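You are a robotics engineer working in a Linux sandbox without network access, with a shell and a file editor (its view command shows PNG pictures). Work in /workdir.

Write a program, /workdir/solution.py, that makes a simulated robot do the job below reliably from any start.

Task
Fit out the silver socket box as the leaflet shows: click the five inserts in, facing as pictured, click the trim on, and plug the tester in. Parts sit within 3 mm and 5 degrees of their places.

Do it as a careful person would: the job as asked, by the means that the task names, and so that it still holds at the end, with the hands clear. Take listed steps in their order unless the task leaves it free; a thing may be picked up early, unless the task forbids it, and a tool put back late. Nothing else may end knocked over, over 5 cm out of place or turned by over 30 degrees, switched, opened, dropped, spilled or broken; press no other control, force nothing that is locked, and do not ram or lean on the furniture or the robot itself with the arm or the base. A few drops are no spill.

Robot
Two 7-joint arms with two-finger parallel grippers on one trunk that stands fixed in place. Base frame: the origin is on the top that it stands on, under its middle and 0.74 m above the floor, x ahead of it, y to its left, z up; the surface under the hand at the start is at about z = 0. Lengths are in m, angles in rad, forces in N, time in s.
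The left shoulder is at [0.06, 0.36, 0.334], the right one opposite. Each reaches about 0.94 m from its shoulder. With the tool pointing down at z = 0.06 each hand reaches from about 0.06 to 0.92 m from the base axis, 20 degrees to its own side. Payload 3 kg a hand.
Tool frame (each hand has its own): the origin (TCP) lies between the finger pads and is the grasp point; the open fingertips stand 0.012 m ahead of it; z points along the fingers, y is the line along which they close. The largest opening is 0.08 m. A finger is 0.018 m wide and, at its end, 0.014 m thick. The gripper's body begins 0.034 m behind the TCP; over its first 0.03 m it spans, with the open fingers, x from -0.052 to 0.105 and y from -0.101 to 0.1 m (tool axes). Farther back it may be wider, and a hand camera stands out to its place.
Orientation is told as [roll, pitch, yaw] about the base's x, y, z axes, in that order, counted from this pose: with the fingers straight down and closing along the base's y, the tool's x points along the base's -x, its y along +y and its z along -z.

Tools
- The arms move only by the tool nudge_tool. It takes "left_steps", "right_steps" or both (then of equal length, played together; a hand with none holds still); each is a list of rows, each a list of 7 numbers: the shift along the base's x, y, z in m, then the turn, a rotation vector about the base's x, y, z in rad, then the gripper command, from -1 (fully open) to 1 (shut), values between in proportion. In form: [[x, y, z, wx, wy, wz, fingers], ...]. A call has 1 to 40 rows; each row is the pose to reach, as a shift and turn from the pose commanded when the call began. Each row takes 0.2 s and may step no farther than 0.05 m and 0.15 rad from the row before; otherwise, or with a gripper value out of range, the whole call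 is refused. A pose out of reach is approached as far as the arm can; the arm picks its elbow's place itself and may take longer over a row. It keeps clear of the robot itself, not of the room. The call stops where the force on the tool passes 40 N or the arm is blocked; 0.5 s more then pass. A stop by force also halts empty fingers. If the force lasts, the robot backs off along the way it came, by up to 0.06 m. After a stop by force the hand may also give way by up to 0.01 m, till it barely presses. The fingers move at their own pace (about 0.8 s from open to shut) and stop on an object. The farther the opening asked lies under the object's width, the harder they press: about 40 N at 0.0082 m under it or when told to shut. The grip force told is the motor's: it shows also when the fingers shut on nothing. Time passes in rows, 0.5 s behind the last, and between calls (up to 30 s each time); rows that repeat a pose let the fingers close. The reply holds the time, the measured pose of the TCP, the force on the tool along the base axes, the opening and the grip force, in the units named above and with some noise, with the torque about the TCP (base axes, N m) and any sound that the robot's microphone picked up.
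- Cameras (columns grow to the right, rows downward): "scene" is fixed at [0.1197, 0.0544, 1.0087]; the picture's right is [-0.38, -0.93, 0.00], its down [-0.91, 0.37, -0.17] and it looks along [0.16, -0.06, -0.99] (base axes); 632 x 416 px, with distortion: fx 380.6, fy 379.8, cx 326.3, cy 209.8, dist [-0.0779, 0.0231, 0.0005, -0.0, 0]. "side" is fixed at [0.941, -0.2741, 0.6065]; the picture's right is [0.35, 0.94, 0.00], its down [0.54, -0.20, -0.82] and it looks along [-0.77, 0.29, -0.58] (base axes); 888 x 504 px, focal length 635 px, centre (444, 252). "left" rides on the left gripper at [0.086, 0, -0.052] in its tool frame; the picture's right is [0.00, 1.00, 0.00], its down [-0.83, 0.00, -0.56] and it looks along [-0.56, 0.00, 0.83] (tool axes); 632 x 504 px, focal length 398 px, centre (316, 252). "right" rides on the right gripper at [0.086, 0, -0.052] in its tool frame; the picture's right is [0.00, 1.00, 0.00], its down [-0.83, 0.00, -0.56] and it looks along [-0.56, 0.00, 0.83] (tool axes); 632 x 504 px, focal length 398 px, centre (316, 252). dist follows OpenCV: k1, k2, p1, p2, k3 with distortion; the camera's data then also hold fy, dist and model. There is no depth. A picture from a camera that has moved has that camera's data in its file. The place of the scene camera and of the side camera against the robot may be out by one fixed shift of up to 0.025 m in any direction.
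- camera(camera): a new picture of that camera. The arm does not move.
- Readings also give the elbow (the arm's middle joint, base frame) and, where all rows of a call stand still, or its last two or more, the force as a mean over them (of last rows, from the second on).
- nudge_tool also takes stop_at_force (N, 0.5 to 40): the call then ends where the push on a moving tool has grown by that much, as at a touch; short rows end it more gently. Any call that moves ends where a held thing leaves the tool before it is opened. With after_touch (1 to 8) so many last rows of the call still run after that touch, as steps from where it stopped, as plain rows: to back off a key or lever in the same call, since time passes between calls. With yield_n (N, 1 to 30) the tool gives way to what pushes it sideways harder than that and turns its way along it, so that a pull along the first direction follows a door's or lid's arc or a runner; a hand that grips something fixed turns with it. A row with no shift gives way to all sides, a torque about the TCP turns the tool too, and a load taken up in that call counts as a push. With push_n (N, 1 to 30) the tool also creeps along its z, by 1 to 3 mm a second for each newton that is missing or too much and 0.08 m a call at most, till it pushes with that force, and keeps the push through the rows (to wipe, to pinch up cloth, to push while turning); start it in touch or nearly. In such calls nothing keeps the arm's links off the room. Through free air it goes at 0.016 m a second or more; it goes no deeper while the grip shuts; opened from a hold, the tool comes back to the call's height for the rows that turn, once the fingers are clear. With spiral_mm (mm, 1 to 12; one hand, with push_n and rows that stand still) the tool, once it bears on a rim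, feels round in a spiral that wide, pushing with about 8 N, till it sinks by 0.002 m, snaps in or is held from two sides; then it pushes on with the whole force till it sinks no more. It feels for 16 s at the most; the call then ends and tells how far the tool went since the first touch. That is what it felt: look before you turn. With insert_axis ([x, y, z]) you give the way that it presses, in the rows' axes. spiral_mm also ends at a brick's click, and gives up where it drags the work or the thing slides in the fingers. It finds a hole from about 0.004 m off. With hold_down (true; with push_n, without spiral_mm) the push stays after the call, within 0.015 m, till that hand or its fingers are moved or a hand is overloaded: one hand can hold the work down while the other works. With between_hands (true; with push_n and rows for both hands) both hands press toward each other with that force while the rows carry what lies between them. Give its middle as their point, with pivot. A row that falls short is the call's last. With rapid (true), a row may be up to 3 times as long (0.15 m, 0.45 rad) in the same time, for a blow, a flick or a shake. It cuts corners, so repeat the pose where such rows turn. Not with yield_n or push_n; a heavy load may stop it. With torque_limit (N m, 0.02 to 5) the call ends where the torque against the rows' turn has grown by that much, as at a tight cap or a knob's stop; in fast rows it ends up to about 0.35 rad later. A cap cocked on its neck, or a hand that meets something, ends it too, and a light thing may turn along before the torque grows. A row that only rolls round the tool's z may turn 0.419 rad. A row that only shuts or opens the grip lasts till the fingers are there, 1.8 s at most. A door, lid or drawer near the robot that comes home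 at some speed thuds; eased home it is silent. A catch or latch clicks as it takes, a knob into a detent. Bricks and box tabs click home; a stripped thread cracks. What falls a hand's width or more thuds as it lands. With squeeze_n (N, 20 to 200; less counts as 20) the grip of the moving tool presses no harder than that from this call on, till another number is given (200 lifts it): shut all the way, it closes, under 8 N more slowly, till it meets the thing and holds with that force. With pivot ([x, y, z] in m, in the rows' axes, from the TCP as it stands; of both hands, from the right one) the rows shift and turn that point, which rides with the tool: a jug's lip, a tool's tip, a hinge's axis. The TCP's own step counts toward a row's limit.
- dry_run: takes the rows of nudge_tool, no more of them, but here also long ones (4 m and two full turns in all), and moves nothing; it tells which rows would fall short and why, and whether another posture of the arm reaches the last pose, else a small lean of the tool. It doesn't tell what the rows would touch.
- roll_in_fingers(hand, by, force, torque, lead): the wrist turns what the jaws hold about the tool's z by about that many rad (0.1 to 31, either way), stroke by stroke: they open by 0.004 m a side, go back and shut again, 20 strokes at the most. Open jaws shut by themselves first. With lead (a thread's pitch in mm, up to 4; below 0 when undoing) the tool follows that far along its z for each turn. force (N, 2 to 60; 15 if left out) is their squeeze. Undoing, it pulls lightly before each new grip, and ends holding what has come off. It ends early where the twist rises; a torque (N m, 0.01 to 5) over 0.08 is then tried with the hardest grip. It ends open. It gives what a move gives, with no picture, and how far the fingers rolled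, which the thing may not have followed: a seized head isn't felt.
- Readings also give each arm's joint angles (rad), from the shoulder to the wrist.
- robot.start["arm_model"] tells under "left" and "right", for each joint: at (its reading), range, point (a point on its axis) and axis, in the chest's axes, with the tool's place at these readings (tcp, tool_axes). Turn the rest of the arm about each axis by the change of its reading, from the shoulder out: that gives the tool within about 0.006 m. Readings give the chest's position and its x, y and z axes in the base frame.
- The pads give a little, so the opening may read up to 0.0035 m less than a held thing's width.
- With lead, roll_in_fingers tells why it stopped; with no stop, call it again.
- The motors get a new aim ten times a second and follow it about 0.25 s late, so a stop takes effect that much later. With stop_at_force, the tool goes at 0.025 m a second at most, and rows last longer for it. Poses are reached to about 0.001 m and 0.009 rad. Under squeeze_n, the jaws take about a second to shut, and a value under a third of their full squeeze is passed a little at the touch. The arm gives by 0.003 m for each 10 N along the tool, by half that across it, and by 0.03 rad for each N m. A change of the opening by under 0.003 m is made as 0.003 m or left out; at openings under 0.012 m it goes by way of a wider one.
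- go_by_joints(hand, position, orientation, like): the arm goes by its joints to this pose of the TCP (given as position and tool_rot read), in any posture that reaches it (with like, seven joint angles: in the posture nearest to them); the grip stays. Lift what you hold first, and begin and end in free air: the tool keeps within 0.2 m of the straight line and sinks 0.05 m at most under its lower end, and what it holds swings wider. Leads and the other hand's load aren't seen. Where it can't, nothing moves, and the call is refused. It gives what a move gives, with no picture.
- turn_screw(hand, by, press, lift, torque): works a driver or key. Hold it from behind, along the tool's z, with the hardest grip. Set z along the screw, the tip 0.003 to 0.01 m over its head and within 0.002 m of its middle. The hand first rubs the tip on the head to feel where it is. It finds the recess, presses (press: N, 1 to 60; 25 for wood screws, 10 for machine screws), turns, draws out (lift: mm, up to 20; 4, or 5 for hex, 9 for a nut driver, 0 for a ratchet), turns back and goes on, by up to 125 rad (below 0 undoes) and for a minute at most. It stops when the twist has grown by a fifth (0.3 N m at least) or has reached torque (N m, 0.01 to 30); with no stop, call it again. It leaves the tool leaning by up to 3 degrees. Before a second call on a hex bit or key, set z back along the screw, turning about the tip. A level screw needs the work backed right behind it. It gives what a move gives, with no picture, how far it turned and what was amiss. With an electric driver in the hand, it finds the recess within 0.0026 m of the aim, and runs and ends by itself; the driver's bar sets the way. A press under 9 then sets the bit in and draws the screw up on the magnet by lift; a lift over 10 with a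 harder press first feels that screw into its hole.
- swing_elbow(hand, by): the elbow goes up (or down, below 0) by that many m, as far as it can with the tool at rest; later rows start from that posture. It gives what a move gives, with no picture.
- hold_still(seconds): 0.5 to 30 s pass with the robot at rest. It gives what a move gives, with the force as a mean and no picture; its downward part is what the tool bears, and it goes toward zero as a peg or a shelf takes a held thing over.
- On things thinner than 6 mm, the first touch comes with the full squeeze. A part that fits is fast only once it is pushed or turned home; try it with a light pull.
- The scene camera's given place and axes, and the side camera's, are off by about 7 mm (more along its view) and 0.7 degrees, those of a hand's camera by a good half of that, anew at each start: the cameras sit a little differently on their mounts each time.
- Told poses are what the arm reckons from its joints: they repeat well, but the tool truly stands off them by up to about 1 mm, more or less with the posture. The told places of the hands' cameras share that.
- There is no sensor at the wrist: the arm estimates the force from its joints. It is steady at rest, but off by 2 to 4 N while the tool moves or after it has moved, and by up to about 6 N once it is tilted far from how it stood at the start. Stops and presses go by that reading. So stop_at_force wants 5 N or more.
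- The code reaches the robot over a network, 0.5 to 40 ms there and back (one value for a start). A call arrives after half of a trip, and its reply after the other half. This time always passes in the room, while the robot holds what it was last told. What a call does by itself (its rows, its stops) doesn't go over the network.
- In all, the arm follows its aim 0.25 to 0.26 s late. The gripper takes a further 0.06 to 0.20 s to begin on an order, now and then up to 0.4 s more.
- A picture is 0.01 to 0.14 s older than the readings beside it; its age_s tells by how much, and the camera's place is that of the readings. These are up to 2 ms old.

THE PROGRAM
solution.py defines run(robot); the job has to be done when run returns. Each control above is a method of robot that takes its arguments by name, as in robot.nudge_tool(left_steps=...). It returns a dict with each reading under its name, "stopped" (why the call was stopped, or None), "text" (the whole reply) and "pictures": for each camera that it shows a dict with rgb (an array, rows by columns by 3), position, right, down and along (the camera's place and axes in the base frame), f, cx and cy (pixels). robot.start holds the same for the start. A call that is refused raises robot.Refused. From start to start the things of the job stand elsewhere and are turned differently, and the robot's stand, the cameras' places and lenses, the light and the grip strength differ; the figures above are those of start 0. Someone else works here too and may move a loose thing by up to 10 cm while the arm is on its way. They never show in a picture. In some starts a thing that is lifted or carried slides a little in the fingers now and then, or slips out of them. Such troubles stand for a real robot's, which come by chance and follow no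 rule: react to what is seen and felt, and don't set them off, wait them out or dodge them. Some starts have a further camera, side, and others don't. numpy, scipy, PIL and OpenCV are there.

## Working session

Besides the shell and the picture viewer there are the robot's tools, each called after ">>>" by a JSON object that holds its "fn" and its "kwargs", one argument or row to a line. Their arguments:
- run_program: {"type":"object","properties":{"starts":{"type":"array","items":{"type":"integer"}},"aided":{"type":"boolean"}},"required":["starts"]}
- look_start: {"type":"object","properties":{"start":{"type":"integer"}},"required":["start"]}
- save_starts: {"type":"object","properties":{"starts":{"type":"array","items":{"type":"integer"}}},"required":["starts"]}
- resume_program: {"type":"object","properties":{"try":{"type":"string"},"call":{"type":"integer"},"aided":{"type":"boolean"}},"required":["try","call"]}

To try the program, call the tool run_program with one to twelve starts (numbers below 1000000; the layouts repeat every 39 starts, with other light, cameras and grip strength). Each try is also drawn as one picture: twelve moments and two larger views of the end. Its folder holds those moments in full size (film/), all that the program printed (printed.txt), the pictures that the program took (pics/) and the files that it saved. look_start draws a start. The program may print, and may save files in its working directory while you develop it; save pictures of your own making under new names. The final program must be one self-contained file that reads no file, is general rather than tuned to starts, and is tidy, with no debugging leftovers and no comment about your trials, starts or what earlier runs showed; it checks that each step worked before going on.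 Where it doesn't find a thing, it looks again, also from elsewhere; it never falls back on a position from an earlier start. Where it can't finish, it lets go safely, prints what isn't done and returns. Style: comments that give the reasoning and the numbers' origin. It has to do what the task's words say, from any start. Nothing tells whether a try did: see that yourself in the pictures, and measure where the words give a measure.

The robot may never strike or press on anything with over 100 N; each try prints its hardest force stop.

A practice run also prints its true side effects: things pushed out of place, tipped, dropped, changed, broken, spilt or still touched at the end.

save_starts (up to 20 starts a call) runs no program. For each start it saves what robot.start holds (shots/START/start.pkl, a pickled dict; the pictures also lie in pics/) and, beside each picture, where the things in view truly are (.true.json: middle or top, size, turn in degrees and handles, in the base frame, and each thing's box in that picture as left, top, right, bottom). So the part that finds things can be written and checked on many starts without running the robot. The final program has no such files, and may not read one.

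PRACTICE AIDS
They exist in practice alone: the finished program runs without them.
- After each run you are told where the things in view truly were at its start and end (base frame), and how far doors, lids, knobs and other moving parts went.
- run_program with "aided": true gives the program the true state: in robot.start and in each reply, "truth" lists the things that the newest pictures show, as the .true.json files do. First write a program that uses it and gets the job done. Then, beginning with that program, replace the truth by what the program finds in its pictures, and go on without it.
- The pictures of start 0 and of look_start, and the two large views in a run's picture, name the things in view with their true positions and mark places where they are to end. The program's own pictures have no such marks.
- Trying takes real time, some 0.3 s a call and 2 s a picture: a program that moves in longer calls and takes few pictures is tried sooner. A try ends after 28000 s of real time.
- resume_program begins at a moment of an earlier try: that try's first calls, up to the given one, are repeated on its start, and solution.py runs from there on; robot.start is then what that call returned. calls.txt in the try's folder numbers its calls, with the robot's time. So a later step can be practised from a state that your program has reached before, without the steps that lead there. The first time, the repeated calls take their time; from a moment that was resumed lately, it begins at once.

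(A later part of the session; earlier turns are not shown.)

```bash
cd /workdir/dev/parts; cat e_plan*
```

```text
# ---------------------------------------------------------------------------------- planning

Grip = namedtuple("Grip", "hold width opening cost")    # hold: the tool's pose in the part's axes
Goal = namedtuple("Goal", "pose slack cost")            # slack: how far above it one may let go
Plan = namedtuple("Plan", "hand grip goal posture")     # posture: the arm's, standing off the part
Stance = namedtuple("Stance", "cost hand index posture there")  # postures: standing off, and there
AMPLE = 0.01            # the room that a plan must leave, so that small surprises do not upset it
SCANT = 0.002           # the room that is enough once the hand is there
PACES = np.array([1, 1, 1, 0.25, 0.25, 0.25])           # a radian takes as long as 0.25 m
STAND_OFF = 0.075       # the camera's axis crosses the fingers' this far ahead of the TCP
CARRY_FLOOR = 0.068     # carried things pass 18 mm over the fitted box, and no higher than that
ROUTE_STEPS = 30
SHY = 0.03              # the robot refuses to bring its links closer together than this
PARK = np.array([0, -0.8, 0, 2.5, 0, 1.44, 0])          # folded, the hand high over its own side
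# Postures to start solving from: elbow up, leaning and lying to either side, wrist either way.
SEEDS = np.array([[*arm, roll] for roll in (-2, 0.5) for arm in (
    (0.7, 0, 0, 2.4, 0, 0.8), (0.2, 0.2, 0.6, 2.4, 0, 0.8), (0.2, -0.5, 0.9, 2.7, 0.8, 0.7),
    (-0.2, -1.3, 1.6, 2.7, 1.5, 1.3), (1.4, -0.5, -0.9, 2.7, -0.8, 0.7),
    (1.8, -1.3, -1.6, 2.7, -1.5, 1.3), (0.6, 0.7, 1.0, 2.0, -0.7, 1.0))])


class Bench:
    """Where things are, and the room that they take."""

    def __init__(self, shoulders):
        self.poses, self.leaflet, self.rest = {}, None, None
        base = np.eye(4)
        # The robot's own trunk: the camera pole with its round foot and plate, and the arms' feet.
        self.trunk = [(pose_at(axes=turn(a * DEG * Z)), (-0.043, -0.018, 0), (0.043, 0.018, 0.09))
                      for a in (0, 45, 90, 135)]
        self.trunk += [(base, (-0.075, -0.029, 0.085), (0.075, 0.029, 0.122)),
                       (base, (-0.017, -0.017, 0), (0.017, 0.017, 1))]
        for shoulder in shoulders:
            foot = pose_at(shoulder * [1, 1, 0])
            self.trunk += [(foot, (-0.155, -0.1, 0), (0.03, 0.1, 0.025)),
                           (foot, (-0.13, -0.065, 0), (0.07, 0.065, 0.14)),
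                           (foot, (-0.055, -0.055, 0), (0.055, 0.055, 0.2))]

    def things(self, *without):
        """Cuboids for all that stands on the bench."""
        cuboids = list(self.trunk)
        for name, pose in self.poses.items():
            if name not in without:
                cuboids += SHAPES[name].placed(pose)
        if self.leaflet is not None:
            cuboids += [(self.leaflet @ pose_at(axes=LEAN), (-0.21, 0, -0.03), (0.21, 0.3, 0)),
                        (self.leaflet, (-0.15, 0.1, 0), (0.15, 0.195, 0.18))]
        if self.rest is not None:
            cuboids += [(self.rest, (x - 0.003, -0.036, 0), (x + 0.003, 0.036, 0.012))
                        for x in (-0.078, 0.078)]
            cuboids += [(self.rest, (-0.078, -0.008, 0), (0.078, 0.008, 0.005))]
        return cuboids

    def solids(self, *without):
        """The things, the bench top, and the bench's back board and the wall at its left end."""
        # Until the box is found, they are taken to leave the folded arms just enough room.
        x, y = self.poses["box"][:2, 3] if "box" in self.poses else (0.25, -0.13)
        room = [((-2, -2, -1), (2, 2, 0)), ((x + 0.5, -2, 0), (2, 2, 0.3)),
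                ((-2, y + 0.68, 0), (2, 2, 2))]
        return Solids(self.things(*without) + [(np.eye(4), *corners) for corners in room])

    def seat(self, name):
        """Where the leaflet wants a part."""
        if name == "trim":
            place = (0, 0, 4)
        elif name == "tester":
            place = (BAYS[INSERTS.index("white insert")], 0, 8 + 18.5)
        else:
            place = (BAYS[INSERTS.index(name)], 0, -11)
        return self.poses["box"] @ pose_at(np.multiply(place, MM))

    def sockets(self, name):
        """The poses that a part has if it has dropped into a seat, its own or another."""
        if name in INSERTS:
            return [self.seat(other) for other in INSERTS[INSERTS.index(name):]]
        return [self.seat(name)] if name in DEPTH else []

    def free_places(self, name, count=4):
        """Roomy spots of the bench near the part and in easy reach."""
        places = grid(np.arange(0.15, 0.5, 0.02), np.arange(-0.44, 0.45, 0.02), [0.01])
        room = Solids(self.things(name)).distance(places)
        from_shoulder = np.hypot(places[:, 0] - 0.06, np.abs(places[:, 1]) - 0.36)
        merit = (np.minimum(room, 0.12) + np.minimum(from_shoulder - 0.32, 0)
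                 - 0.1 * np.linalg.norm(places - self.poses[name][:3, 3], axis=1))
        chosen = []
        for k in np.argsort(-merit):
            if room[k] > 0.055 and all(np.linalg.norm(places[k] - p) > 0.12 for p in chosen):
                chosen.append(places[k])
        return chosen[:count]


def pinches(name):
    """Each pinch: closing axis, width, cost, and places for the pads' middle, the best first."""
    if name == "trim":
        # The fingertips end 2 mm above the frame's underside, as it is flush with the box's
        # sides. Where there is no room across the frame, its middle bars serve.
        return [(Y, 58, 0, grid((0, 26, -26, 52, -52), [0], [7])), (X, 57.6, 2, grid([0], [0], [7]))]
    if name == "tester":
        return [(X, 40, 0, grid([0], (0, 8, -8), (2, 9, -7))),
                (Y, 36, 0, grid((0, 9, -9), [0], (2, 9, -7))),
                (Z, 35, 2, grid((0, 9, -9), (13, 16, -13, -16), [0]))]
    along = (0, 11, -11)
    return [(Y, 45, 0, grid(along, [0], (17, 22))), (X, 45, 0.3, grid([0], along, (17, 22))),
            (Y, 40.7, 1, grid(along, [0], (-4, -12))), (X, 40.7, 1, grid([0], along, (-4, -12))),
            (Z, 38, 3, grid(along, along, [0]))]


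def grips(name, pose):
    """Ways to take a part that lies in this pose."""
    up = pose[2, :3]
    leans = (0, 15, -15) if name == "trim" else (0, *range(15, 70, 10), *range(-15, -70, -10))
    for (axis, width, cost, middles), sign, lean in itertools.product(pinches(name), (1, -1), leans):
        if abs(up @ axis) < 0.72:
            along = turn(lean * DEG * axis) @ unit(axis * (up @ axis) - up)
            axes = np.c_[np.cross(sign * axis, along), sign * axis, along]
            for middle in middles * MM:
                # The pads' middle is 3 mm ahead of the TCP.
                yield Grip(backed(pose_at(middle, axes), 3 * MM), width * MM, None,
                           cost + min(150 * np.linalg.norm(middle - middles[0] * MM), 2)
                           + 20 * np.linalg.norm(middle[:2]))


def pushing_grips(name):
    """Upright grips for pushing a part home: the fingertips then end 2 mm over the box."""
    height, width = {"trim": (10, 58), "tester": (10, 36)}.get(name, (25, 45))
    return [Grip(pose_at(height * MM * Z, turn(yaw * Z) @ DOWN), width * MM, (width + 8) * MM, 0)
            for yaw in (0, np.pi)]


def lean_of(tool):
    return np.arccos(np.clip(-tool[..., 2, 2], -1, 1))


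def raised(name, tool, hold):
    """The tool moved up or down until the part in it is at carrying height."""
    lowest = transform(tool @ inverse(hold), SHAPES[name].corners())[:, 2].min()
    return shifted(tool, (CARRY_FLOOR - lowest) * Z)


def lifts(name, tool, hold):
    """Tool paths to carrying height: straight up or, after the first 10 mm, slanting any way."""
    rise = max(raised(name, tool, hold)[2, 3] - tool[2, 3] - 0.01, 0.005) * Z
    free = shifted(tool, 0.01 * Z)
    slants = [0 * X, *(length * turn(k * np.pi / 4 * Z) @ X for length in (0.03, 0.08) for k in range(8))]
    return np.array([[tool, free, *line(free, np.r_[rise + slant, 0, 0, 0], 5)] for slant in slants])


def routes(start, end, count=ROUTE_STEPS):
    """Tool paths with their costs: turning either way round, on the way or in the open middle."""
    change = end[:3, :3] @ start[:3, :3].T
    heading = np.arctan2(change[1, 0] - change[0, 1], change[0, 0] + change[1, 1])
    tip = turn_vector(turn(-heading * Z) @ change)
    a, b = start[:3, 3], end[:3, 3]
    hub = np.array([0.29, np.clip(b[1], -0.05, 0.05), max(a[2], b[2]) + 0.03 * np.linalg.norm(tip)])
    for yaw in (heading, heading - np.copysign(2 * np.pi, heading)):
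        for extra, stops in enumerate(([[*a, 0], [*b, 1]], [[*a, 0], [*hub, 0.5], [*b, 1]],
                                       [[*a, 0], [*hub, 0], [*hub, 1], [*b, 1]])):
            stops = np.array(stops)
            legs = np.diff(stops, axis=0) * PACES[:4] * [1, 1, 1, np.hypot(yaw, np.linalg.norm(tip))]
            way = np.r_[0, np.cumsum(np.linalg.norm(legs, axis=1) + 1e-9)]
            at = np.array([np.interp(np.linspace(0, way[-1], count + 1)[1:], way, column)
                           for column in stops.T]).T
            path = np.tile(np.eye(4), (count, 1, 1))
            path[:, :3, :3] = turn(at[:, 3:] * yaw * Z) @ turn(at[:, 3:] * tip) @ start[:3, :3]
            path[:, :3, 3] = at[:, :3]
            yield way[-1] + 0.05 * extra, path


class Planner:
    """Chooses grips, postures and paths for one arm at a time; the other one is parked."""

    def __init__(self, arms, bench):
        self.arms, self.bench = arms, bench
        self.refused = {hand: [] for hand in HANDS}     # postures that could not be reached
        self.chance = np.random.default_rng(0)

    def spare(self, hand, q, solids):
        """For each posture, the arm's room to the solids, itself, its twin and its joint stops."""
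        def body(arm, postures):
            centres = [arm.centres(postures), transform(arm.pose(postures), PALM[::2, :3])]
            return np.concatenate(centres, 1), np.r_[arm.spheres[:, 3], PALM[::2, 3]]

        def apart(a, a_radii, b, b_radii):
            between = np.linalg.norm(a[:, :, None] - b[:, None], axis=-1)
            return (between - a_radii[:, None] - b_radii).min((1, 2)) - SHY

        arm, flat = self.arms[hand], q.reshape(-1, 7)
        centres, radii = body(arm, flat)
        link = np.r_[arm.link, np.full(len(radii) - len(arm.link), 6)]
        links, outer, inner = (link > 0) & (link < 6), link >= 4, link == 0
        room = np.min([(solids.distance(centres[:, links]) - radii[links]).min(1),
                       apart(centres[:, outer], radii[outer], centres[:, inner], radii[inner]),
                       apart(centres[:, ~inner], radii[~inner],
                             *body(self.arms[HANDS[hand == "left"]], PARK[None])),
                       0.15 * arm.room(flat)], axis=0)
        return room.reshape(q.shape[:-1])

    def strain(self, hand, q):
        """A cost for postures (... x k x 7) that come near a joint stop or lay the elbow low."""
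        arm = self.arms[hand]
        return (ramp(arm.room(q).min(-1), 0.25, 0) * 1.5
                + ramp(np.abs(q[..., 1]).max(-1), 0.8, 1.7) * 0.7)

    def stances(self, hand, tools, now, back=0.0):
        """The ways for an arm to reach the tool poses from that far back along the fingers."""
        if not len(tools):
            return []
        arm, seeds = self.arms[hand], np.vstack([now, SEEDS])
        index = np.repeat(np.arange(len(tools)), len(seeds))
        q, good = arm.solve(np.tile(seeds, (len(tools), 1)), np.array(tools)[index])
        for k in np.flatnonzero(good):
            same = (index[:k] == index[k]) & good[:k]
            good[k] = not (np.abs(q[:k][same] - q[k]).max(1) < 0.3).any()
        q, index = q[good], index[good]
        if not len(q):
            return []
        ways = np.array([[backed(tools[k], d) for d in np.linspace(0, back, 4)] for k in index])
        q, good = arm.follow(q, ways, True)
        for posture in self.refused[hand]:
            good &= np.abs(q[:, -1] - posture).max(1) > 0.2
        room = self.spare(hand, q, self.bench.solids()).min(1)
        cost = (self.strain(hand, q) + ramp(room, 0.025, AMPLE)
                + 0.2 * np.linalg.norm(q[:, -1] - now, axis=1))
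        return [Stance(cost[k], hand, index[k], q[k, -1], q[k, 0])
                for k in np.flatnonzero(good & (room > AMPLE))]

    def joint_path(self, hand, start, end, gap):
        """Postures to pass through with an empty hand, or None.

        Two trees of straight legs grow from the ends toward random postures until they meet."""
        arm, solids, spheres = self.arms[hand], self.bench.solids(), hand_balls(gap)

        def room(q):
            return np.minimum(self.spare(hand, q, solids), clearance(solids, arm.pose(q), spheres))

        def farthest(a, b):
            q = np.linspace(a, b, int(np.abs(b - a).max() / 0.04) + 2)
            # 25 mm are wanted, but an end that has less can only be left by degrees.
            wanted = (at_ends - 2 * MM + 0.02 * np.abs(q[:, None] - ends).max(2)).min(1)
            return q[np.cumprod(room(q[1:]) >= np.minimum(wanted[1:], 0.025)).sum()]

        def grow(tree, target):
            branch = min(tree, key=lambda path: np.linalg.norm(path[-1] - target))
            reached = farthest(branch[-1], target)
            arrived = np.allclose(reached, target)
            tree.append([*branch, reached if arrived else 0.8 * reached + 0.2 * branch[-1]])
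            return arrived

        def above(q):
            tool = arm.pose(q)
            shift = 0.3 * (np.array([0.3, 0.1 * SIDE[hand], 0.5]) - tool[:3, 3])
            return arm.solve(q[None], shifted(tool, shift)[None])[0][0]

        ends = np.array([start, end])
        at_ends, trees = room(ends), ([[start]], [[end]])
        if grow(trees[0], end):
            return [end]
        for k in range(300):
            middle = self.chance.dirichlet((1, 1, 1)) @ np.array([start, end, PARK])
            target = above(ends[k]) if k < 2 else middle + self.chance.normal(0, 0.2 + k / 300, 7)
            grow(trees[k % 2], np.clip(target, arm.low, arm.high))
            if grow(trees[1 - k % 2], trees[k % 2][-1][-1]):
                break
        else:
            return None
        rest, path = trees[0][-1][1:] + trees[1][-1][::-1], [start]
        while rest:
            skip = next(k for k in reversed(range(len(rest)))
                        if not k or np.allclose(farthest(path[-1], rest[k]), rest[k]))
            path, rest = [*path, rest[skip]], rest[skip + 1:]
        return path[1:]

    def passing(self, name, grip, path):
        """Along a tool path, the room of the hand and that of the part in it."""
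        shape = SHAPES[name]
        part = transform(inverse(grip.hold), np.vstack([shape.corners(), shape.edges["point"][::3]]))
        return np.array([clearance(self.bench.solids(name), path, hand_balls(grip.width)),
                         clearance(Solids(self.bench.things(name)), path, balls(part, 0))])

    def lift(self, hand, name, grip, take, now, margin):
        """The plainest clear path up for a part just taken, and the posture at its end."""
        paths = lifts(name, take, grip.hold)
        if self.passing(name, grip, take)[1] < -3 * MM:
            paths = paths[:1]       # it sits inside something
        q, good = self.arms[hand].follow(now, paths[:, 2::2], margin > SCANT)
        spare = self.spare(hand, q, self.bench.solids(name)).min(1)
        cost = np.linalg.norm(paths[:, -1, :2, 3] - take[:2, 3], axis=1) - 4 * np.minimum(spare, 0.02)
        for k in np.argsort(cost):
            if good[k] and spare[k] > margin:
                room = self.passing(name, grip, paths[k])
                if (room > np.minimum(room[:, :1] - MM, margin)).all():
                    return paths[k], q[k, -1]
        return None, None

    def carry(self, hand, name, grip, take, now, ends, margin):
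        """The cheapest way to take a part to one of the ends: cost, goal and tool path, or None."""
        up, now = self.lift(hand, name, grip, take, now, margin)
        if up is None:
            return None
        options, solids = [], self.bench.solids(name)
        for cost, goal, release in ends:
            over = raised(name, release, grip.hold)
            down = [*line(over, offset(over, release), 2), backed(release, 0.03), backed(release, 0.06)]
            options += [(cost + length, goal, np.array([*route, *down]))
                        for length, route in routes(up[-1], over)]
        costs, goals, paths = zip(*options)
        q, good = self.arms[hand].follow(now, np.array(paths), margin > SCANT)
        costs = costs + self.strain(hand, q)
        for k in sorted(np.flatnonzero(good), key=costs.item):
            if self.spare(hand, q[k], solids).min() > margin:
                room = self.passing(name, grip, paths[k][:ROUTE_STEPS]).min(0)
                if room.min() > max(min(margin + 4 * MM, room[0] - MM, room[-1] - MM), margin / 2):
                    return costs[k], goals[k], np.array([*up, *paths[k][:ROUTE_STEPS]])
        return None

    def takeable(self, name, pose, candidates, margin):
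        """Those of the grips that have room, each with the opening that leaves most of it."""
        around = self.bench.solids(name).near(pose[:3, 3], 0.25)
        beside = Solids(self.bench.things(name)).near(pose[:3, 3], 0.15)
        itself = Solids(SHAPES[name].placed(pose))
        for grip in candidates:
            tool = pose @ grip.hold
            way = np.array([backed(tool, d) for d in (0, 0.01, 0.02, 0.035, 0.05, STAND_OFF)])
            if (lean_of(tool) > 70 * DEG
                    or clearance(itself, way[:3], hand_balls(grip.width + 3 * MM)).min() < 0
                    or clearance(around, way, PALM).min() < margin / 2
                    or clearance(around, tool, finger_balls(grip.width)) < margin / 10):
                continue
            room, opening = max(
                (min(clearance(beside, way, finger_balls(grip.width + 2 * play)).min(), play),
                 grip.width + 2 * play) for play in MM * np.array([2, 3, 5, 8]))
            if room > margin / 6:
                cost = grip.cost + 3 * ramp(room, 5 * MM, MM) + 2 * lean_of(tool) ** 2
                yield grip._replace(opening=opening, cost=cost + lean_of(tool))

    def ends(self, name, grip, goals, margin):
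        """For each goal at which the hand can open: a cost, the goal, and the lowest tool pose."""
        goals = [goal for goal in goals if lean_of(goal.pose @ grip.hold) < 70 * DEG]
        if not goals:
            return []
        solids, rises = self.bench.solids(name), np.unique(np.linspace(0, goals[0].slack, 10))
        tools = np.array([[shifted(goal.pose @ grip.hold, rise * Z) for rise in rises] for goal in goals])
        fingers = np.vstack([finger_balls(grip.width), finger_balls(grip.width + 8 * MM)])
        free = ((clearance(solids, tools, fingers) > margin / 12)
                & (clearance(solids, tools, PALM) > margin / 2))
        return [(goal.cost + 3 * lean_of(row[0]) ** 2 + 20 * rises[ok.argmax()], goal, row[ok.argmax()])
                for goal, row, ok in zip(goals, tools, free) if ok.any()]

    def transfer(self, name, pose, goals, now, barred=()):
        """A good way to bring a part from its pose to one of the goals in one grip, or None."""
        candidates = sorted(self.takeable(name, pose, grips(name, pose), AMPLE), key=lambda g: g.cost)
        pairs = ((grip, self.ends(name, grip, goals, AMPLE)) for grip in candidates)
        pairs, tried = (pair for pair in pairs if pair[1]), []
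        while batch := list(itertools.islice(pairs, 12)):
            takes, found = [pose @ grip.hold for grip, _ in batch], []
            # Of each grip's ends only the nearest few are played through.
            ends = [sorted(((end[0] + np.linalg.norm(offset(take, end[2]) * PACES), end) for end in some),
                           key=lambda pair: pair[0])[:8] for take, (_, some) in zip(takes, batch)]
            stances = [stance for hand in HANDS for stance in self.stances(hand, takes, now[hand], STAND_OFF)
                       if not any(hand == other and near(takes[stance.index], tool, 0.015, 8 * DEG)
                                  for other, tool in barred)]
            stances.sort(key=lambda s: s.cost + batch[s.index][0].cost + ends[s.index][0][0])
            for cost, hand, k, posture, there in stances:
                if sum(hand == h and np.abs(there - q).max() < 0.15 for h, q in tried) >= 2 - bool(found):
                    continue
                tried.append((hand, there))
                grip = batch[k][0]
                way = self.carry(hand, name, grip, takes[k], there, [end for _, end in ends[k]], AMPLE)
                if way:
                    found.append((cost + grip.cost + way[0], Plan(hand, grip, way[1], posture)))
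                if len(found) == 4:
                    break
            if found:
                return min(found, key=lambda pair: pair[0])[1]
        return None

    def seats(self, name):
        """A part may be let go once its seat guides it; the rest of the way it is pressed."""
        slack = {"trim": 3 * MM, "tester": 6 * MM}.get(name, 18 * MM)
        return [Goal(self.bench.seat(name) @ pose_at(axes=turn(k * np.pi * Z)), slack, 0)
                for k in range(1 + SHAPES[name].twofold)]

    def on_bench(self, name, ups):
        shape, things = SHAPES[name], Solids(self.bench.things(name))
        poses = [(shape.resting(place, axes), 0.3 * rank)
                 for rank, place in enumerate(self.bench.free_places(name))
                 for axes in turns_with(ups, 45)]
        return [Goal(pose, 0, cost) for pose, cost in poses
                if things.distance(transform(pose, shape.edges["point"])).min() > 0.015]

    def onward(self, name, pose):
        """Sets of goals that bring a part on: its seat, or else a more nearly upright rest."""
        yield self.seats(name)
        if pose[2, 2] < -0.7:
            yield self.on_bench(name, (Y, -Y) if name == "tester" else (X, -X, Y, -Y))
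        elif pose[2, 2] < 0.9 and name != "tester":
            yield self.on_bench(name, [Z])
        elif pose[2, 2] < 0.9 and "stand" in self.bench.poses:
            yield [Goal(self.bench.poses["stand"] @ pose_at(0.03 * Z, turn(k * np.pi * Z)), 0, 0)
                   for k in range(2)]

    def next_move(self, name, now, barred):
        """The next transfer of a part: onward, or first to where it can be taken better."""
        def advance(pose, bars):
            plans = (self.transfer(name, pose, goals, now, bars) for goals in self.onward(name, pose))
            return next((plan for plan in plans if plan), None)

        pose = self.bench.poses[name]
        plan = advance(pose, barred)
        if plan:
            return plan
        ups = (X, -X, Y, -Y, -Z) if name == "tester" else (X, -X, Y, -Y, -Z, Z)
        goals = self.on_bench(name, [max(ups, key=lambda up: up @ pose[2, :3])])
        for _ in range(12):
            plan = self.transfer(name, pose, goals, now, barred)
            if plan is None or advance(plan.goal.pose, ()):
                break
            goals = [goal for goal in goals if goal is not plan.goal]
        return plan
```

```bash
cd /workdir/dev/parts; cat g_job*; cat ../lib.py ../lg.sh ../ctx.sh ../mkres.py
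```

```text
# --------------------------------------------------------------------------------------- job

PARTS = (*INSERTS, "trim", "tester")    # in the leaflet's order
SURE = 0.55             # agreement from which on a fit is believed; clutter stays under 0.45
CLEAR = 0.75            # from close by, a right pose scores more than this, a nearly right one less


class Scout:
    """Moves the empty hands about and keeps the bench's map true to what they see."""

    def __init__(self, robot):
        self.body = Body(robot)
        chest = pose_at(robot.start["chest position"], np.array(robot.start["chest axes"]).T)
        self.arms = {hand: Arm(robot.start["arm_model"][hand], chest) for hand in HANDS}
        self.bench = Bench([arm.shoulder for arm in self.arms.values()])
        self.planner = Planner(self.arms, self.bench)
        self.fitted = []
        self.lost = {}          # things that are not where they were, and their last poses

    def fold(self):
        """Leave the start: straight up to 0.15 m over the leaflet's top, then to the sides."""
        for hand in HANDS:
            tool = self.body.tool(hand)
            self.body.move(hand, [shifted(tool, max(0.42 - tool[2, 3], 0) * Z)])
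        for hand in HANDS * 2:
            if not self.parked(hand):
                self.body.go(hand, self.arms[hand].pose(PARK), PARK)

    def parked(self, hand):
        return np.abs(self.body.joints(hand) - PARK).max() < 0.15

    def park(self, hand):
        if not self.parked(hand):
            self._follow(hand, PARK)

    def travel(self, hand, posture):
        self.park(HANDS[hand == "left"])
        self._follow(hand, posture)

    def _follow(self, hand, posture):
        body, arm = self.body, self.arms[hand]
        # Short legs leave the robot no choice of another way; where it refuses, shorter ones follow.
        for leg in (1.2, 0.6, 0.3):
            path = self.planner.joint_path(hand, body.joints(hand), posture, body.gap(hand))
            if path is None:
                body.withdraw(hand, 0.02)
                continue
            stops = [q for a, b in zip([body.joints(hand), *path], path)
                     for q in np.linspace(a, b, int(np.abs(b - a)[:6].max() / leg) + 2)[1:]]
            if all(body.go(hand, arm.pose(q), q) for q in stops):
                return
            if body.reading["stopped"]:
                break
        self.planner.refused[hand].append(posture)
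        raise Trouble(f"the {hand} arm found no way")

    def stand_at(self, tools, hands=HANDS, back=0.0):
        """Bring an open hand to, or that far short of, one of the tool poses; early ones first."""
        solids = self.bench.solids()
        tools = [tool for tool in tools if clearance(solids, tool, PALM) > 4 * MM
                 and clearance(solids, backed(tool, back), hand_balls(OPEN)) > AMPLE]
        stances = [stance for hand in hands
                   for stance in self.planner.stances(hand, tools, self.body.joints(hand), back)]
        if not stances:
            raise Trouble("no arm can stand there")
        stance = min(stances, key=lambda s: s.cost + 0.5 * self.parked(s.hand) + 0.02 * s.index)
        self.travel(stance.hand, stance.posture)
        self.body.set_gap(stance.hand, OPEN)
        return stance.hand

    def look_at(self, target, distance, yaws, slant, hands=HANDS):
        tools = [looking(target, distance, yaw * DEG, slant * DEG) for yaw in yaws]
        return self.body.picture(self.stand_at(tools, hands))

    def tour(self, places, distance):
        """Pictures of each place from two sides, as far as the arms get there."""
        tall = Solids(self.bench.trunk)
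        for place in places:
            tools = [looking(place, distance, yaw * DEG, slant * DEG)
                     for slant in (20, 5, 35) for yaw in range(0, 360, 45)]
            tools = [t for t in tools if not tall.hide(place[None], transform(t, CAMERA_AT[None])[0])]
            for _ in range(2):
                try:
                    view = self.body.picture(self.stand_at(tools))
                except Trouble:
                    continue
                tools = [tool for tool in tools if tool[:3, 1] @ view.tool[:3, 1] < 0.3]
                yield view

    def wider_tour(self):
        """From 0.42 m a picture takes in half a metre or more; the bench is 1.2 m by 0.9 m."""
        middle = self.bench.poses["box"][1, 3] if "box" in self.bench.poses else 0
        return self.tour(grid((0.14, 0.42), middle + np.array([0, 0.33, -0.33]), [0.04]), 0.42)

    def survey(self):
        """Find everything from above, and true the hand cameras on the empty box."""
        bench, views = self.bench, []
        for hand, side in SIDE.items():
            for target, distance, slant in (((0.28, 0.22 * side, 0), 0.5, 0),
                                            ((0.5, 0.1 * side, 0), 0.55, 22)):
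                views.append(self.look_at(np.array(target), distance, [0], slant, [hand]))
        bench.leaflet = find_leaflet(views[1::2]).pose
        turns = [turn(yaw * DEG * Z) @ FACING for yaw in range(-30, 31, 2)]
        for batch in itertools.chain([views], ([view] for view in self.wider_tour())):
            box = find_long(batch, SHAPES["box"], turns, bench.things())
            if box.score > SURE:
                break
        else:
            raise Trouble("the socket box is nowhere to be seen")
        bench.poses["box"] = box.pose
        for hand in reversed(HANDS):
            self.true_camera(hand)
        for name in ("trim", "stand", "tester", *sorted(INSERTS, key=lambda n: "black" in n)):
            fit = best_of(find(name, view, bench.things(), False) for view in views)
            if fit.score > SURE:
                bench.poses[name] = fit.pose
            else:
                self.lost[name] = None if fit.score < 0.35 else fit.pose
        self.seek_lost()
        if "trim" in bench.poses:
            bench.rest = shifted(bench.poses["trim"], -bench.poses["trim"][2, 3] * Z)

    def true_camera(self, hand):
        views, box = [], self.bench.poses["box"]
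        for yaws in ((90, 75, 60), (0, 15, -15), (-90, -75, -60)):
            try:
                views.append(self.look_at(box[:3, 3], 0.19, yaws, 30, [hand]))
            except Trouble:
                continue
        fit = calibrate(views, box) if len(views) > 1 else NOTHING
        if fit.score < SURE:
            raise Trouble(f"the {hand} camera could not be trued on the box")
        self.bench.poses["box"] = fit.pose

    def lose(self, name):
        self.lost[name] = self.bench.poses.pop(name, None)

    def seek_lost(self):
        """Look for each lost thing about where it was, then all over the bench."""
        for name, last in list(self.lost.items()):
            nearby = () if last is None else self.tour([np.r_[last[:2, 3], 0.04]], 0.3)
            pose = self.seek(name, nearby)
            pose = self.seek(name, self.wider_tour()) if pose is None else pose
            del self.lost[name]
            if pose is not None:
                self.bench.poses[name] = pose

    def seek(self, name, tour):
        """The pose in which a tour shows a thing, or None. Odd finds get a closer look."""
        shape, others, views = SHAPES[name], self.bench.things(name), []
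        for view in tour:
            views.append(view)
            fit = best_of([find(name, view, others, False)]
                          + [find_seated(view, shape, pose, others) for pose in self.bench.sockets(name)])
            if fit.score > 0.7:
                return fit.pose
        fits = [find(name, view, others, True) for view in views]
        fits += [find_seated(view, shape, pose, others) for view in views for pose in self.bench.sockets(name)]
        fits = sorted((fit for fit in fits if fit.score > 0.35), key=lambda fit: -fit.score)
        for fit in distinct(fits, 4):
            close = list(self.tour([fit.pose[:3, 3]], 0.3 if name == "trim" else 0.19))
            fit = confirm(close, shape, fit.pose, others)
            if fit.score > 0.5:
                return fit.pose
        return None

    def glance(self, hand, target):
        """Check the loose things that the hand sees well against the map."""
        view, bench = self.body.picture(hand), self.bench
        for name, pose in list(bench.poses.items()):
            shape, others = SHAPES[name], bench.things(name)
            if (name in ("box", *self.fitted) or np.linalg.norm(pose[:3, 3] - view.eye) > 0.32
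                    or colour_agreement([view], shape, pose, others)[1] < 0.5):
                continue
            fit = refit(view, shape, pose, others)
            if fit.score < SURE:
                fit = best_of([fit, find(name, view, others, False)])
            if fit.score < CLEAR and name == target and name != "trim":
                floor = max(transform(pose, shape.corners())[:, 2].min(), 0)
                other = find_tumbled(view, shape, pose[:3, 3], others, floor)
                fit = refit(view, shape, other.pose, others) if other.score > fit.score + 0.05 else fit
            if fit.score > SURE:
                bench.poses[name] = fit.pose
            elif fit.score < (0.45 if name == target else 0.35):
                self.lose(name)


class Fitter(Scout):
    """Takes the parts to their seats and presses them home."""

    def fit(self, name):
        """Bring one part home, starting afresh from what is seen whenever a step fails."""
        barred, clicks, misses = [], self.body.clicks, 0
        for _ in range(24):
            try:
                self.seek_lost()
                if name not in self.bench.poses:
                    misses += 1
                    if misses > 2:
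                        break
                    self.lose(name)
                elif self.entered(name):
                    self.press(name, clicks)
                    self.fitted.append(name)
                    return
                else:
                    self.transfer(name, self.approach(name, barred))
                    barred.clear()
            except Trouble as trouble:
                print(f"{name}: {trouble}")
        raise Trouble(f"the {name} could not be " + ("found" if misses > 2 else "fitted"))

    def entered(self, name, height=None):
        """Whether the part stands in its seat the right way round, at most that much proud."""
        pose = self.bench.poses[name]
        for goal in self.planner.seats(name):
            step = offset(goal.pose, pose)
            if (np.hypot(*step[:2]) < 3 * MM and np.linalg.norm(step[3:]) < 5 * DEG
                    and step[2] < (height or DEPTH[name] - 1.5 * MM)):
                return True
        return False

    def approach(self, name, barred):
        """Plan a move, stand off the part and make sure that the plan still holds.

        The grip is barred, so that another one is tried should this move fail."""
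        bench, pose = self.bench, self.bench.poses[name]
        plan = self.planner.next_move(name, {h: self.body.joints(h) for h in HANDS}, barred)
        if plan is None:
            barred.clear()
            self.lose(name)
            raise Trouble("no way to take it")
        barred.append((plan.hand, pose @ plan.grip.hold))
        self.travel(plan.hand, plan.posture)
        self.body.set_gap(plan.hand, OPEN)
        self.glance(plan.hand, name)
        if self.lost or not near(pose, bench.poses[name], 6 * MM, 6 * DEG):
            raise Trouble("things do not lie as they did")
        grip = next(self.planner.takeable(name, bench.poses[name], [plan.grip], SCANT), None)
        if grip is None:
            raise Trouble("the fingers have less room than it seemed")
        return plan._replace(grip=grip)

    def transfer(self, name, plan):
        """One move of a part in one grip. If it fails on the way, the part goes back."""
        body, poses = self.body, self.bench.poses
        hand, grip, trail = plan.hand, plan.grip, []
        try:
            self.straddle(hand, poses[name] @ grip.hold, grip)
            grip = self.between_pads(name, hand, grip)[0]
            if not near(grip.hold, plan.grip.hold, 5 * MM, 4 * DEG):
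                raise Trouble("it does not lie as it did")
            way = self.planner.carry(hand, name, grip, body.tool(hand), body.joints(hand),
                                     [self.end(name, grip, plan.goal)], SCANT)
            if way is None:
                raise Trouble("no way to carry it")
            self.close(hand, grip)
            self.haul(hand, grip, way[2], trail)
            grip = (self.insert if plan.goal.slack else self.put_down)(name, hand, grip, plan.goal)
            proud = offset(plan.goal.pose @ grip.hold, body.tool(hand))[2]
            poses[name] = shifted(plan.goal.pose, proud * Z * bool(plan.goal.slack))
        except Trouble:
            if self.holds(hand, grip):
                body.move(hand, trail[:0:-1], 0.02)
            if self.holds(hand, grip):
                body.move(hand, trail[:1], 0.003, stop_at_force=8)
            if trail:
                poses[name] = body.tool(hand) @ inverse(grip.hold)
            self.lose(name)
            raise
        finally:
            self.let_go(hand, grip)

    def holds(self, hand, grip):
        """The pads give by up to 3.5 mm."""
        return self.body.asked_gap[hand] == 0 and -4 * MM < self.body.gap(hand) - grip.width < 2 * MM

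    def straddle(self, hand, take, grip):
        body = self.body
        body.set_gap(hand, grip.opening)
        if not (body.move(hand, [backed(take, 0.035)], 0.005, stop_at_force=10)
                and body.move(hand, [take], 0.003, stop_at_force=8)):
            raise Trouble("the fingers did not get round it")

    def close(self, hand, grip):
        self.body.set_gap(hand, 0)
        if not self.holds(hand, grip):
            raise Trouble("the fingers did not close on it")

    def check_held(self, hand, grip):
        if not self.holds(hand, grip):
            raise Trouble("it left the fingers")

    def between_pads(self, name, hand, grip):
        """The grip as a new picture shows it, since parts slide in the fingers; and the picture."""
        view = self.body.picture(hand)
        fit = find_held(view, HELD[name], grip.hold, self.holds(hand, grip))
        if fit.score < 0.35:
            raise Trouble("it cannot be made out between the fingers")
        return grip._replace(hold=inverse(fit.pose) @ view.tool), view

    def haul(self, hand, grip, path, trail):
        """Carry along the path, and add to the trail as much of it as was gone."""
        for _ in range(3):
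            rest = path[len(trail):]
            arrived = self.body.move(hand, rest, 0.02)
            misses = [np.linalg.norm(offset(self.body.tool(hand), pose) * PACES) for pose in rest]
            trail += list(rest[:len(rest) if arrived else np.argmin(misses)])
            self.check_held(hand, grip)
            if arrived:
                return
            if self.body.reading["stopped"]:
                break
        raise Trouble("the arm did not get there")

    def end(self, name, grip, goal):
        ends = self.planner.ends(name, grip, [goal], SCANT)
        if not ends:
            raise Trouble("held like this it cannot be let go")
        return ends[0]

    def box_in(self, view, guess, name, grip):
        """The box as it shows in the same picture as the held part, so that errors cancel."""
        around = self.bench.things(name, "box", *INSERTS[:len(self.fitted)])
        around += SHAPES[name].placed(view.tool @ inverse(grip.hold), MM)
        return refine([view], fitted_box(len(self.fitted)), guess, around, FIXED, doubt=3.5 * MM).pose

    def put_down(self, name, hand, grip, goal):
        """Lower the held part until it stands. Gives the grip as last seen."""
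        body, grip = self.body, self.between_pads(name, hand, grip)[0]
        release = self.end(name, grip, goal)[2]
        if body.move(hand, [shifted(release, 0.03 * Z)], 0.005, stop_at_force=8):
            body.move(hand, [release], 0.002, stop_at_force=6)
        self.check_held(hand, grip)
        if not near(body.tool(hand), release, 4 * MM, 3 * DEG):
            raise Trouble("it could not be set down")
        return grip

    def insert(self, name, hand, grip, goal):
        """Lower the held part into its seat until it can be let go. Gives the grip as last seen."""
        body, box = self.body, self.bench.poses["box"]
        seat = inverse(box) @ goal.pose
        for _ in range(3):
            for _ in range(2):
                grip, view = self.between_pads(name, hand, grip)
                box = self.box_in(view, box, name, grip)
                release = self.end(name, grip, goal)[2][2, 3]
                mouth = shifted(box @ seat @ grip.hold, DEPTH[name] * Z)
                poised = shifted(mouth, 3 * MM * Z)
                if not near(body.tool(hand), poised, 1.5 * MM, DEG):
                    body.move(hand, [poised], 4 * MM, stop_at_force=8)
                self.check_held(hand, grip)
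            body.settle(hand, poised, transform(inverse(grip.hold), LEADING[name]))
            guided = mouth[2, 3] - max(DEPTH[name] / 4, 3.5 * MM)
            self.check_held(hand, grip)
            body.lower(hand, release, 10)
            if self.holds(hand, grip) and body.tool(hand)[2, 3] > guided:
                # It stands on the rim: seats have only about 0.5 mm of play.
                body.rows(hand, np.zeros((2, 6)), push_n=10, spiral_mm=3, insert_axis=[0, 0, -1])
            self.check_held(hand, grip)
            if body.tool(hand)[2, 3] < guided:
                return grip
            body.move(hand, [shifted(body.tool(hand), 0.015 * Z)], 0.005)
            self.check_held(hand, grip)
        raise Trouble("it does not enter its seat")

    def let_go(self, hand, grip):
        body = self.body
        if body.asked_gap[hand] == 0:
            body.set_gap(hand, min(max(body.gap(hand), grip.width) + 8 * MM, OPEN))
        body.withdraw(hand, 0.06)

    def press(self, name, clicks):
        """Push a part home that has entered its seat, and see that it is.

        It is pushed in the grip: under flat fingertips the arm would hit the stop hard when the
        clips let it in."""
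        body, bench, seat = self.body, self.bench, self.bench.seat(name)
        choices = pushing_grips(name)
        above = 0.06 + max(bench.poses[name][2, 3] - seat[2, 3], 0)
        hand = self.stand_at([seat @ grip.hold for grip in choices], back=above)
        grip = min(choices, key=lambda g: np.linalg.norm(offset(body.tool(hand), seat @ g.hold)))
        self.check_seated(name, body.picture(hand), DEPTH[name] - 1.5 * MM)
        # Before it clicks, a part rests at least 1 mm proud.
        take = shifted(seat @ grip.hold, max(bench.poses[name][2, 3] - seat[2, 3], MM) * Z)
        try:
            self.straddle(hand, take, grip)
            self.close(hand, grip)
            # Push fits take up to 25 N, and the reading may be 4 N off.
            for force in (31, 36):
                self.push(hand, seat @ grip.hold, force)
                if body.clicks > clicks:
                    break
            else:
                self.try_pull(hand)
                self.push(hand, seat @ grip.hold, force)
        finally:
            self.let_go(hand, grip)
        distance = 0.26 if name == "trim" else 0.17
        self.check_seated(name, self.look_at(seat[:3, 3], distance, range(0, 360, 45), 30), 2 * MM)
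        bench.poses[name] = seat

    def push(self, hand, home, force):
        """Bear down slowly up to the force; arm and pads give by up to 5 mm for each 10 N."""
        way = self.body.tool(hand)[2, 3] - home[2, 3] + force * 0.5 * MM
        for rows in np.array_split(np.full(int(way / (0.5 * MM)), -0.5 * MM), int(way / 0.02) + 1):
            if not self.body.rows(hand, np.outer(rows.cumsum(), UP), stop_at_force=force):
                return
        raise Trouble("nothing bore up against the push")

    def try_pull(self, hand):
        """A part that is fast holds the hand back, with 7 N at the most."""
        height = self.body.tool(hand)[2, 3]
        self.body.rows(hand, np.outer((0.7, 1.4, 2), MM * UP))
        if self.body.tool(hand)[2, 3] > height + 0.7 * MM:
            raise Trouble("it has not clicked in")

    def check_seated(self, name, view, height):
        bench = self.bench
        fit = best_of(find_seated(view, SHAPES[name], guess, bench.things(name))
                      for guess in (bench.seat(name), bench.poses[name]))
        bench.poses[name] = fit.pose
        if fit.score < 0.4 or not self.entered(name, height):
            self.lose(name)
            raise Trouble("it does not sit in its place")


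def run(robot):
    fitter = Fitter(robot)
    try:
        fitter.fold()
        fitter.survey()
        for name in PARTS:
            fitter.fit(name)
    except Trouble as trouble:
        print(f"Stopped: {trouble}.")
    for hand in HANDS:
        try:
            fitter.park(hand)
        except Trouble as trouble:
            print(f"Not parked: {trouble}.")
    missing = [name for name in PARTS if name not in fitter.fitted]
    print("Not fitted: " + ", ".join(missing) if missing else "All parts are fitted.")
from common import *
import glob as _g
exec(compile(''.join(open(f).read() for f in sorted(_g.glob('/workdir/dev/parts/*.py'))),'/workdir/dev/all.py','exec'))
open('/workdir/dev/all.py','w').write(''.join(open(f).read() for f in sorted(_g.glob('/workdir/dev/parts/*.py'))))
CAM=pose_at(CAMERA_AT,turn(turn_vector(np.array([[0,1,0],[-.8268,0,-.5625],CAMERA_ALONG]).T)))
def mkview(f,cam,gap=.08):
    p=loadpic(f);told=pose_at(p['position'],turn(turn_vector(np.array([p['right'],p['down'],p['along']]).T)))
    v=View(p,cam,gap);v.raw=p['rgb'];v.file=f;return v
TN={'red insert':'red breaker insert','white insert':'white socket insert','black insert':'black socket insert','blue insert':'blue charger insert','green insert':'green network insert','tester':'yellow socket tester','trim':'black trim frame','stand':'tester stand'}
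def tpose(T,n):
    t=T.get(TN[n])
    if not t: return None
    R=turn(t['yaw']*DEG*Z)
    if n=='tester': R=R@turn(t['tilt']*DEG*X); return pose_at(t['centre']+R[:,2]*.01,R)
    return pose_at(t['centre'],R)
def err(n,a,b):
    o=min([offset(b@pose_at(axes=turn(k*np.pi*Z)),a) for k in range(1+SHAPES[n].twofold)],key=lambda o:np.linalg.norm(o[3:]))
    return np.round(np.r_[o[:3]*1000,o[3:]/DEG],1)
def draw(v,items,k=2,crop=None,others=()):
    im=cv2.resize(np.clip(v.rgb[:,:,::-1]*150,0,255).astype(np.uint8),None,fx=k,fy=k,interpolation=cv2.INTER_CUBIC)
    for n,p in items:
        m=match(v,SHAPES[n],p,others,3)
        for uv,mi,tr in zip(v.project(m.edges['point']),m.miss,m.trust):
            cv2.circle(im,tuple(((uv+.5)*k-.5).round().astype(int).tolist()),1,(0,255,0) if tr>.5 and abs(mi)<1 else (0,255,255) if tr>.5 else (255,0,255),-1)
    if crop is not None:
        c=((v.project(items[0][1][:3,3])+.5)*k);im=cv2.getRectSubPix(im,(crop,crop),tuple(c.tolist()))
    return im[::-1,::-1]
def runviews(run):
    d=sorted(glob.glob(f'/workdir/runs/{run}')+[]or glob.glob(f'/workdir/runs/{run}*'))[0];L=pickle.load(open(d+'/views.pkl','rb'))
    fs=[f for f in sorted(glob.glob(d+'/pics/*.png'),key=lambda f:int(f.split('/')[-1].split('_')[0])) if '/000_' not in f]
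    return {l[0]:(f,l) for f,l in zip(fs[-len(L):],L)}
def getview(RV,n,s=0):
    f,(k,h,tool,gap,mount,grey,poses,leaf,rest,fitted,q)=RV[n];c=Camera(inverse(tool)@told_pose(loadpic(f)));c.mount=mount;c.grey=grey
    v=View(loadpic(f),c,gap);v.hand=h;v.q=q;v.fitted=fitted;v.file=f;v.gap=gap
    S=start(s);arms={h:Arm(S['arm_model'][h],pose_at(S['chest position'])) for h in HANDS}
    b=Bench([a.shoulder for a in arms.values()]);b.poses=dict(poses);b.leaflet=leaf;b.rest=rest;v.bench=b;v.arms=arms
    return v
def pp(T): return None if T is None else np.round(np.r_[T[:3,3]*1000,Rotation.from_matrix(T[:3,:3]).as_euler('xyz')/DEG],1)
#!/bin/sh
# lg.sh run [from-pattern]: condensed log
awk -v p="${2:-.}" '$0~p{on=1} on' /workdir/runs/$1*/log.txt | grep -v '^       true \|go_by.*  dq 0.0\| camera ' | sed 's/stopped in row \([0-9]*\) ([a-z]* hand): the force on the tool changed.*tool got/TOUCH r\1/; s/; the commanded pose is now the measured one//; s/  */ /g; s/(0.[0-9]s)//' | cut -c1-170
#!/bin/sh
# ctx.sh run pattern before after [count]
grep -v ' camera \|true socket box\|true trim rest\|true keypad' /workdir/runs/$1*/log.txt | grep -B$3 -A$4 -m${5:-1} "$2" | sed 's/stopped in row \([0-9]*\) ([a-z]* hand): the force on the tool changed.*tool got/TOUCH r\1/; s/; the commanded pose is now the measured one//; s/  */ /g; s/(0.[0-9]s)//' | cut -c1-170
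# mkres.py run camcall snippet.py -> res.py (restores the state stored at that camera call, then runs snippet(f))
import sys,glob,pickle,base64
d=glob.glob(f'/workdir/runs/{sys.argv[1]}*')[0];L=pickle.load(open(d+'/views.pkl','rb'));n=int(sys.argv[2])
L=[l for l in L if l[0]<=n];cams={l[1]:(l[4].tolist(),l[5].tolist()) for l in L};l=L[-1]
st=dict(cams=cams,poses={k:v.tolist() for k,v in l[6].items()},leaf=l[7].tolist(),rest=l[8].tolist(),fitted=l[9])
open('/workdir/dev/res.py','w').write(f'''
_ST={st!r}
{open(sys.argv[3]).read()}
def _run(robot):
    f=Fitter(robot)
    for h,(m,g) in _ST['cams'].items(): f.body.cameras[h].mount=np.array(m);f.body.cameras[h].grey=np.array(g,np.float32)
    f.bench.poses={{k:np.array(v) for k,v in _ST['poses'].items()}};f.bench.leaflet=np.array(_ST['leaf']);f.bench.rest=np.array(_ST['rest']);f.fitted=_ST['fitted']
    for h in HANDS: f.body.asked_gap[h]=f.body.gap(h)
    snippet(f)
''')
```

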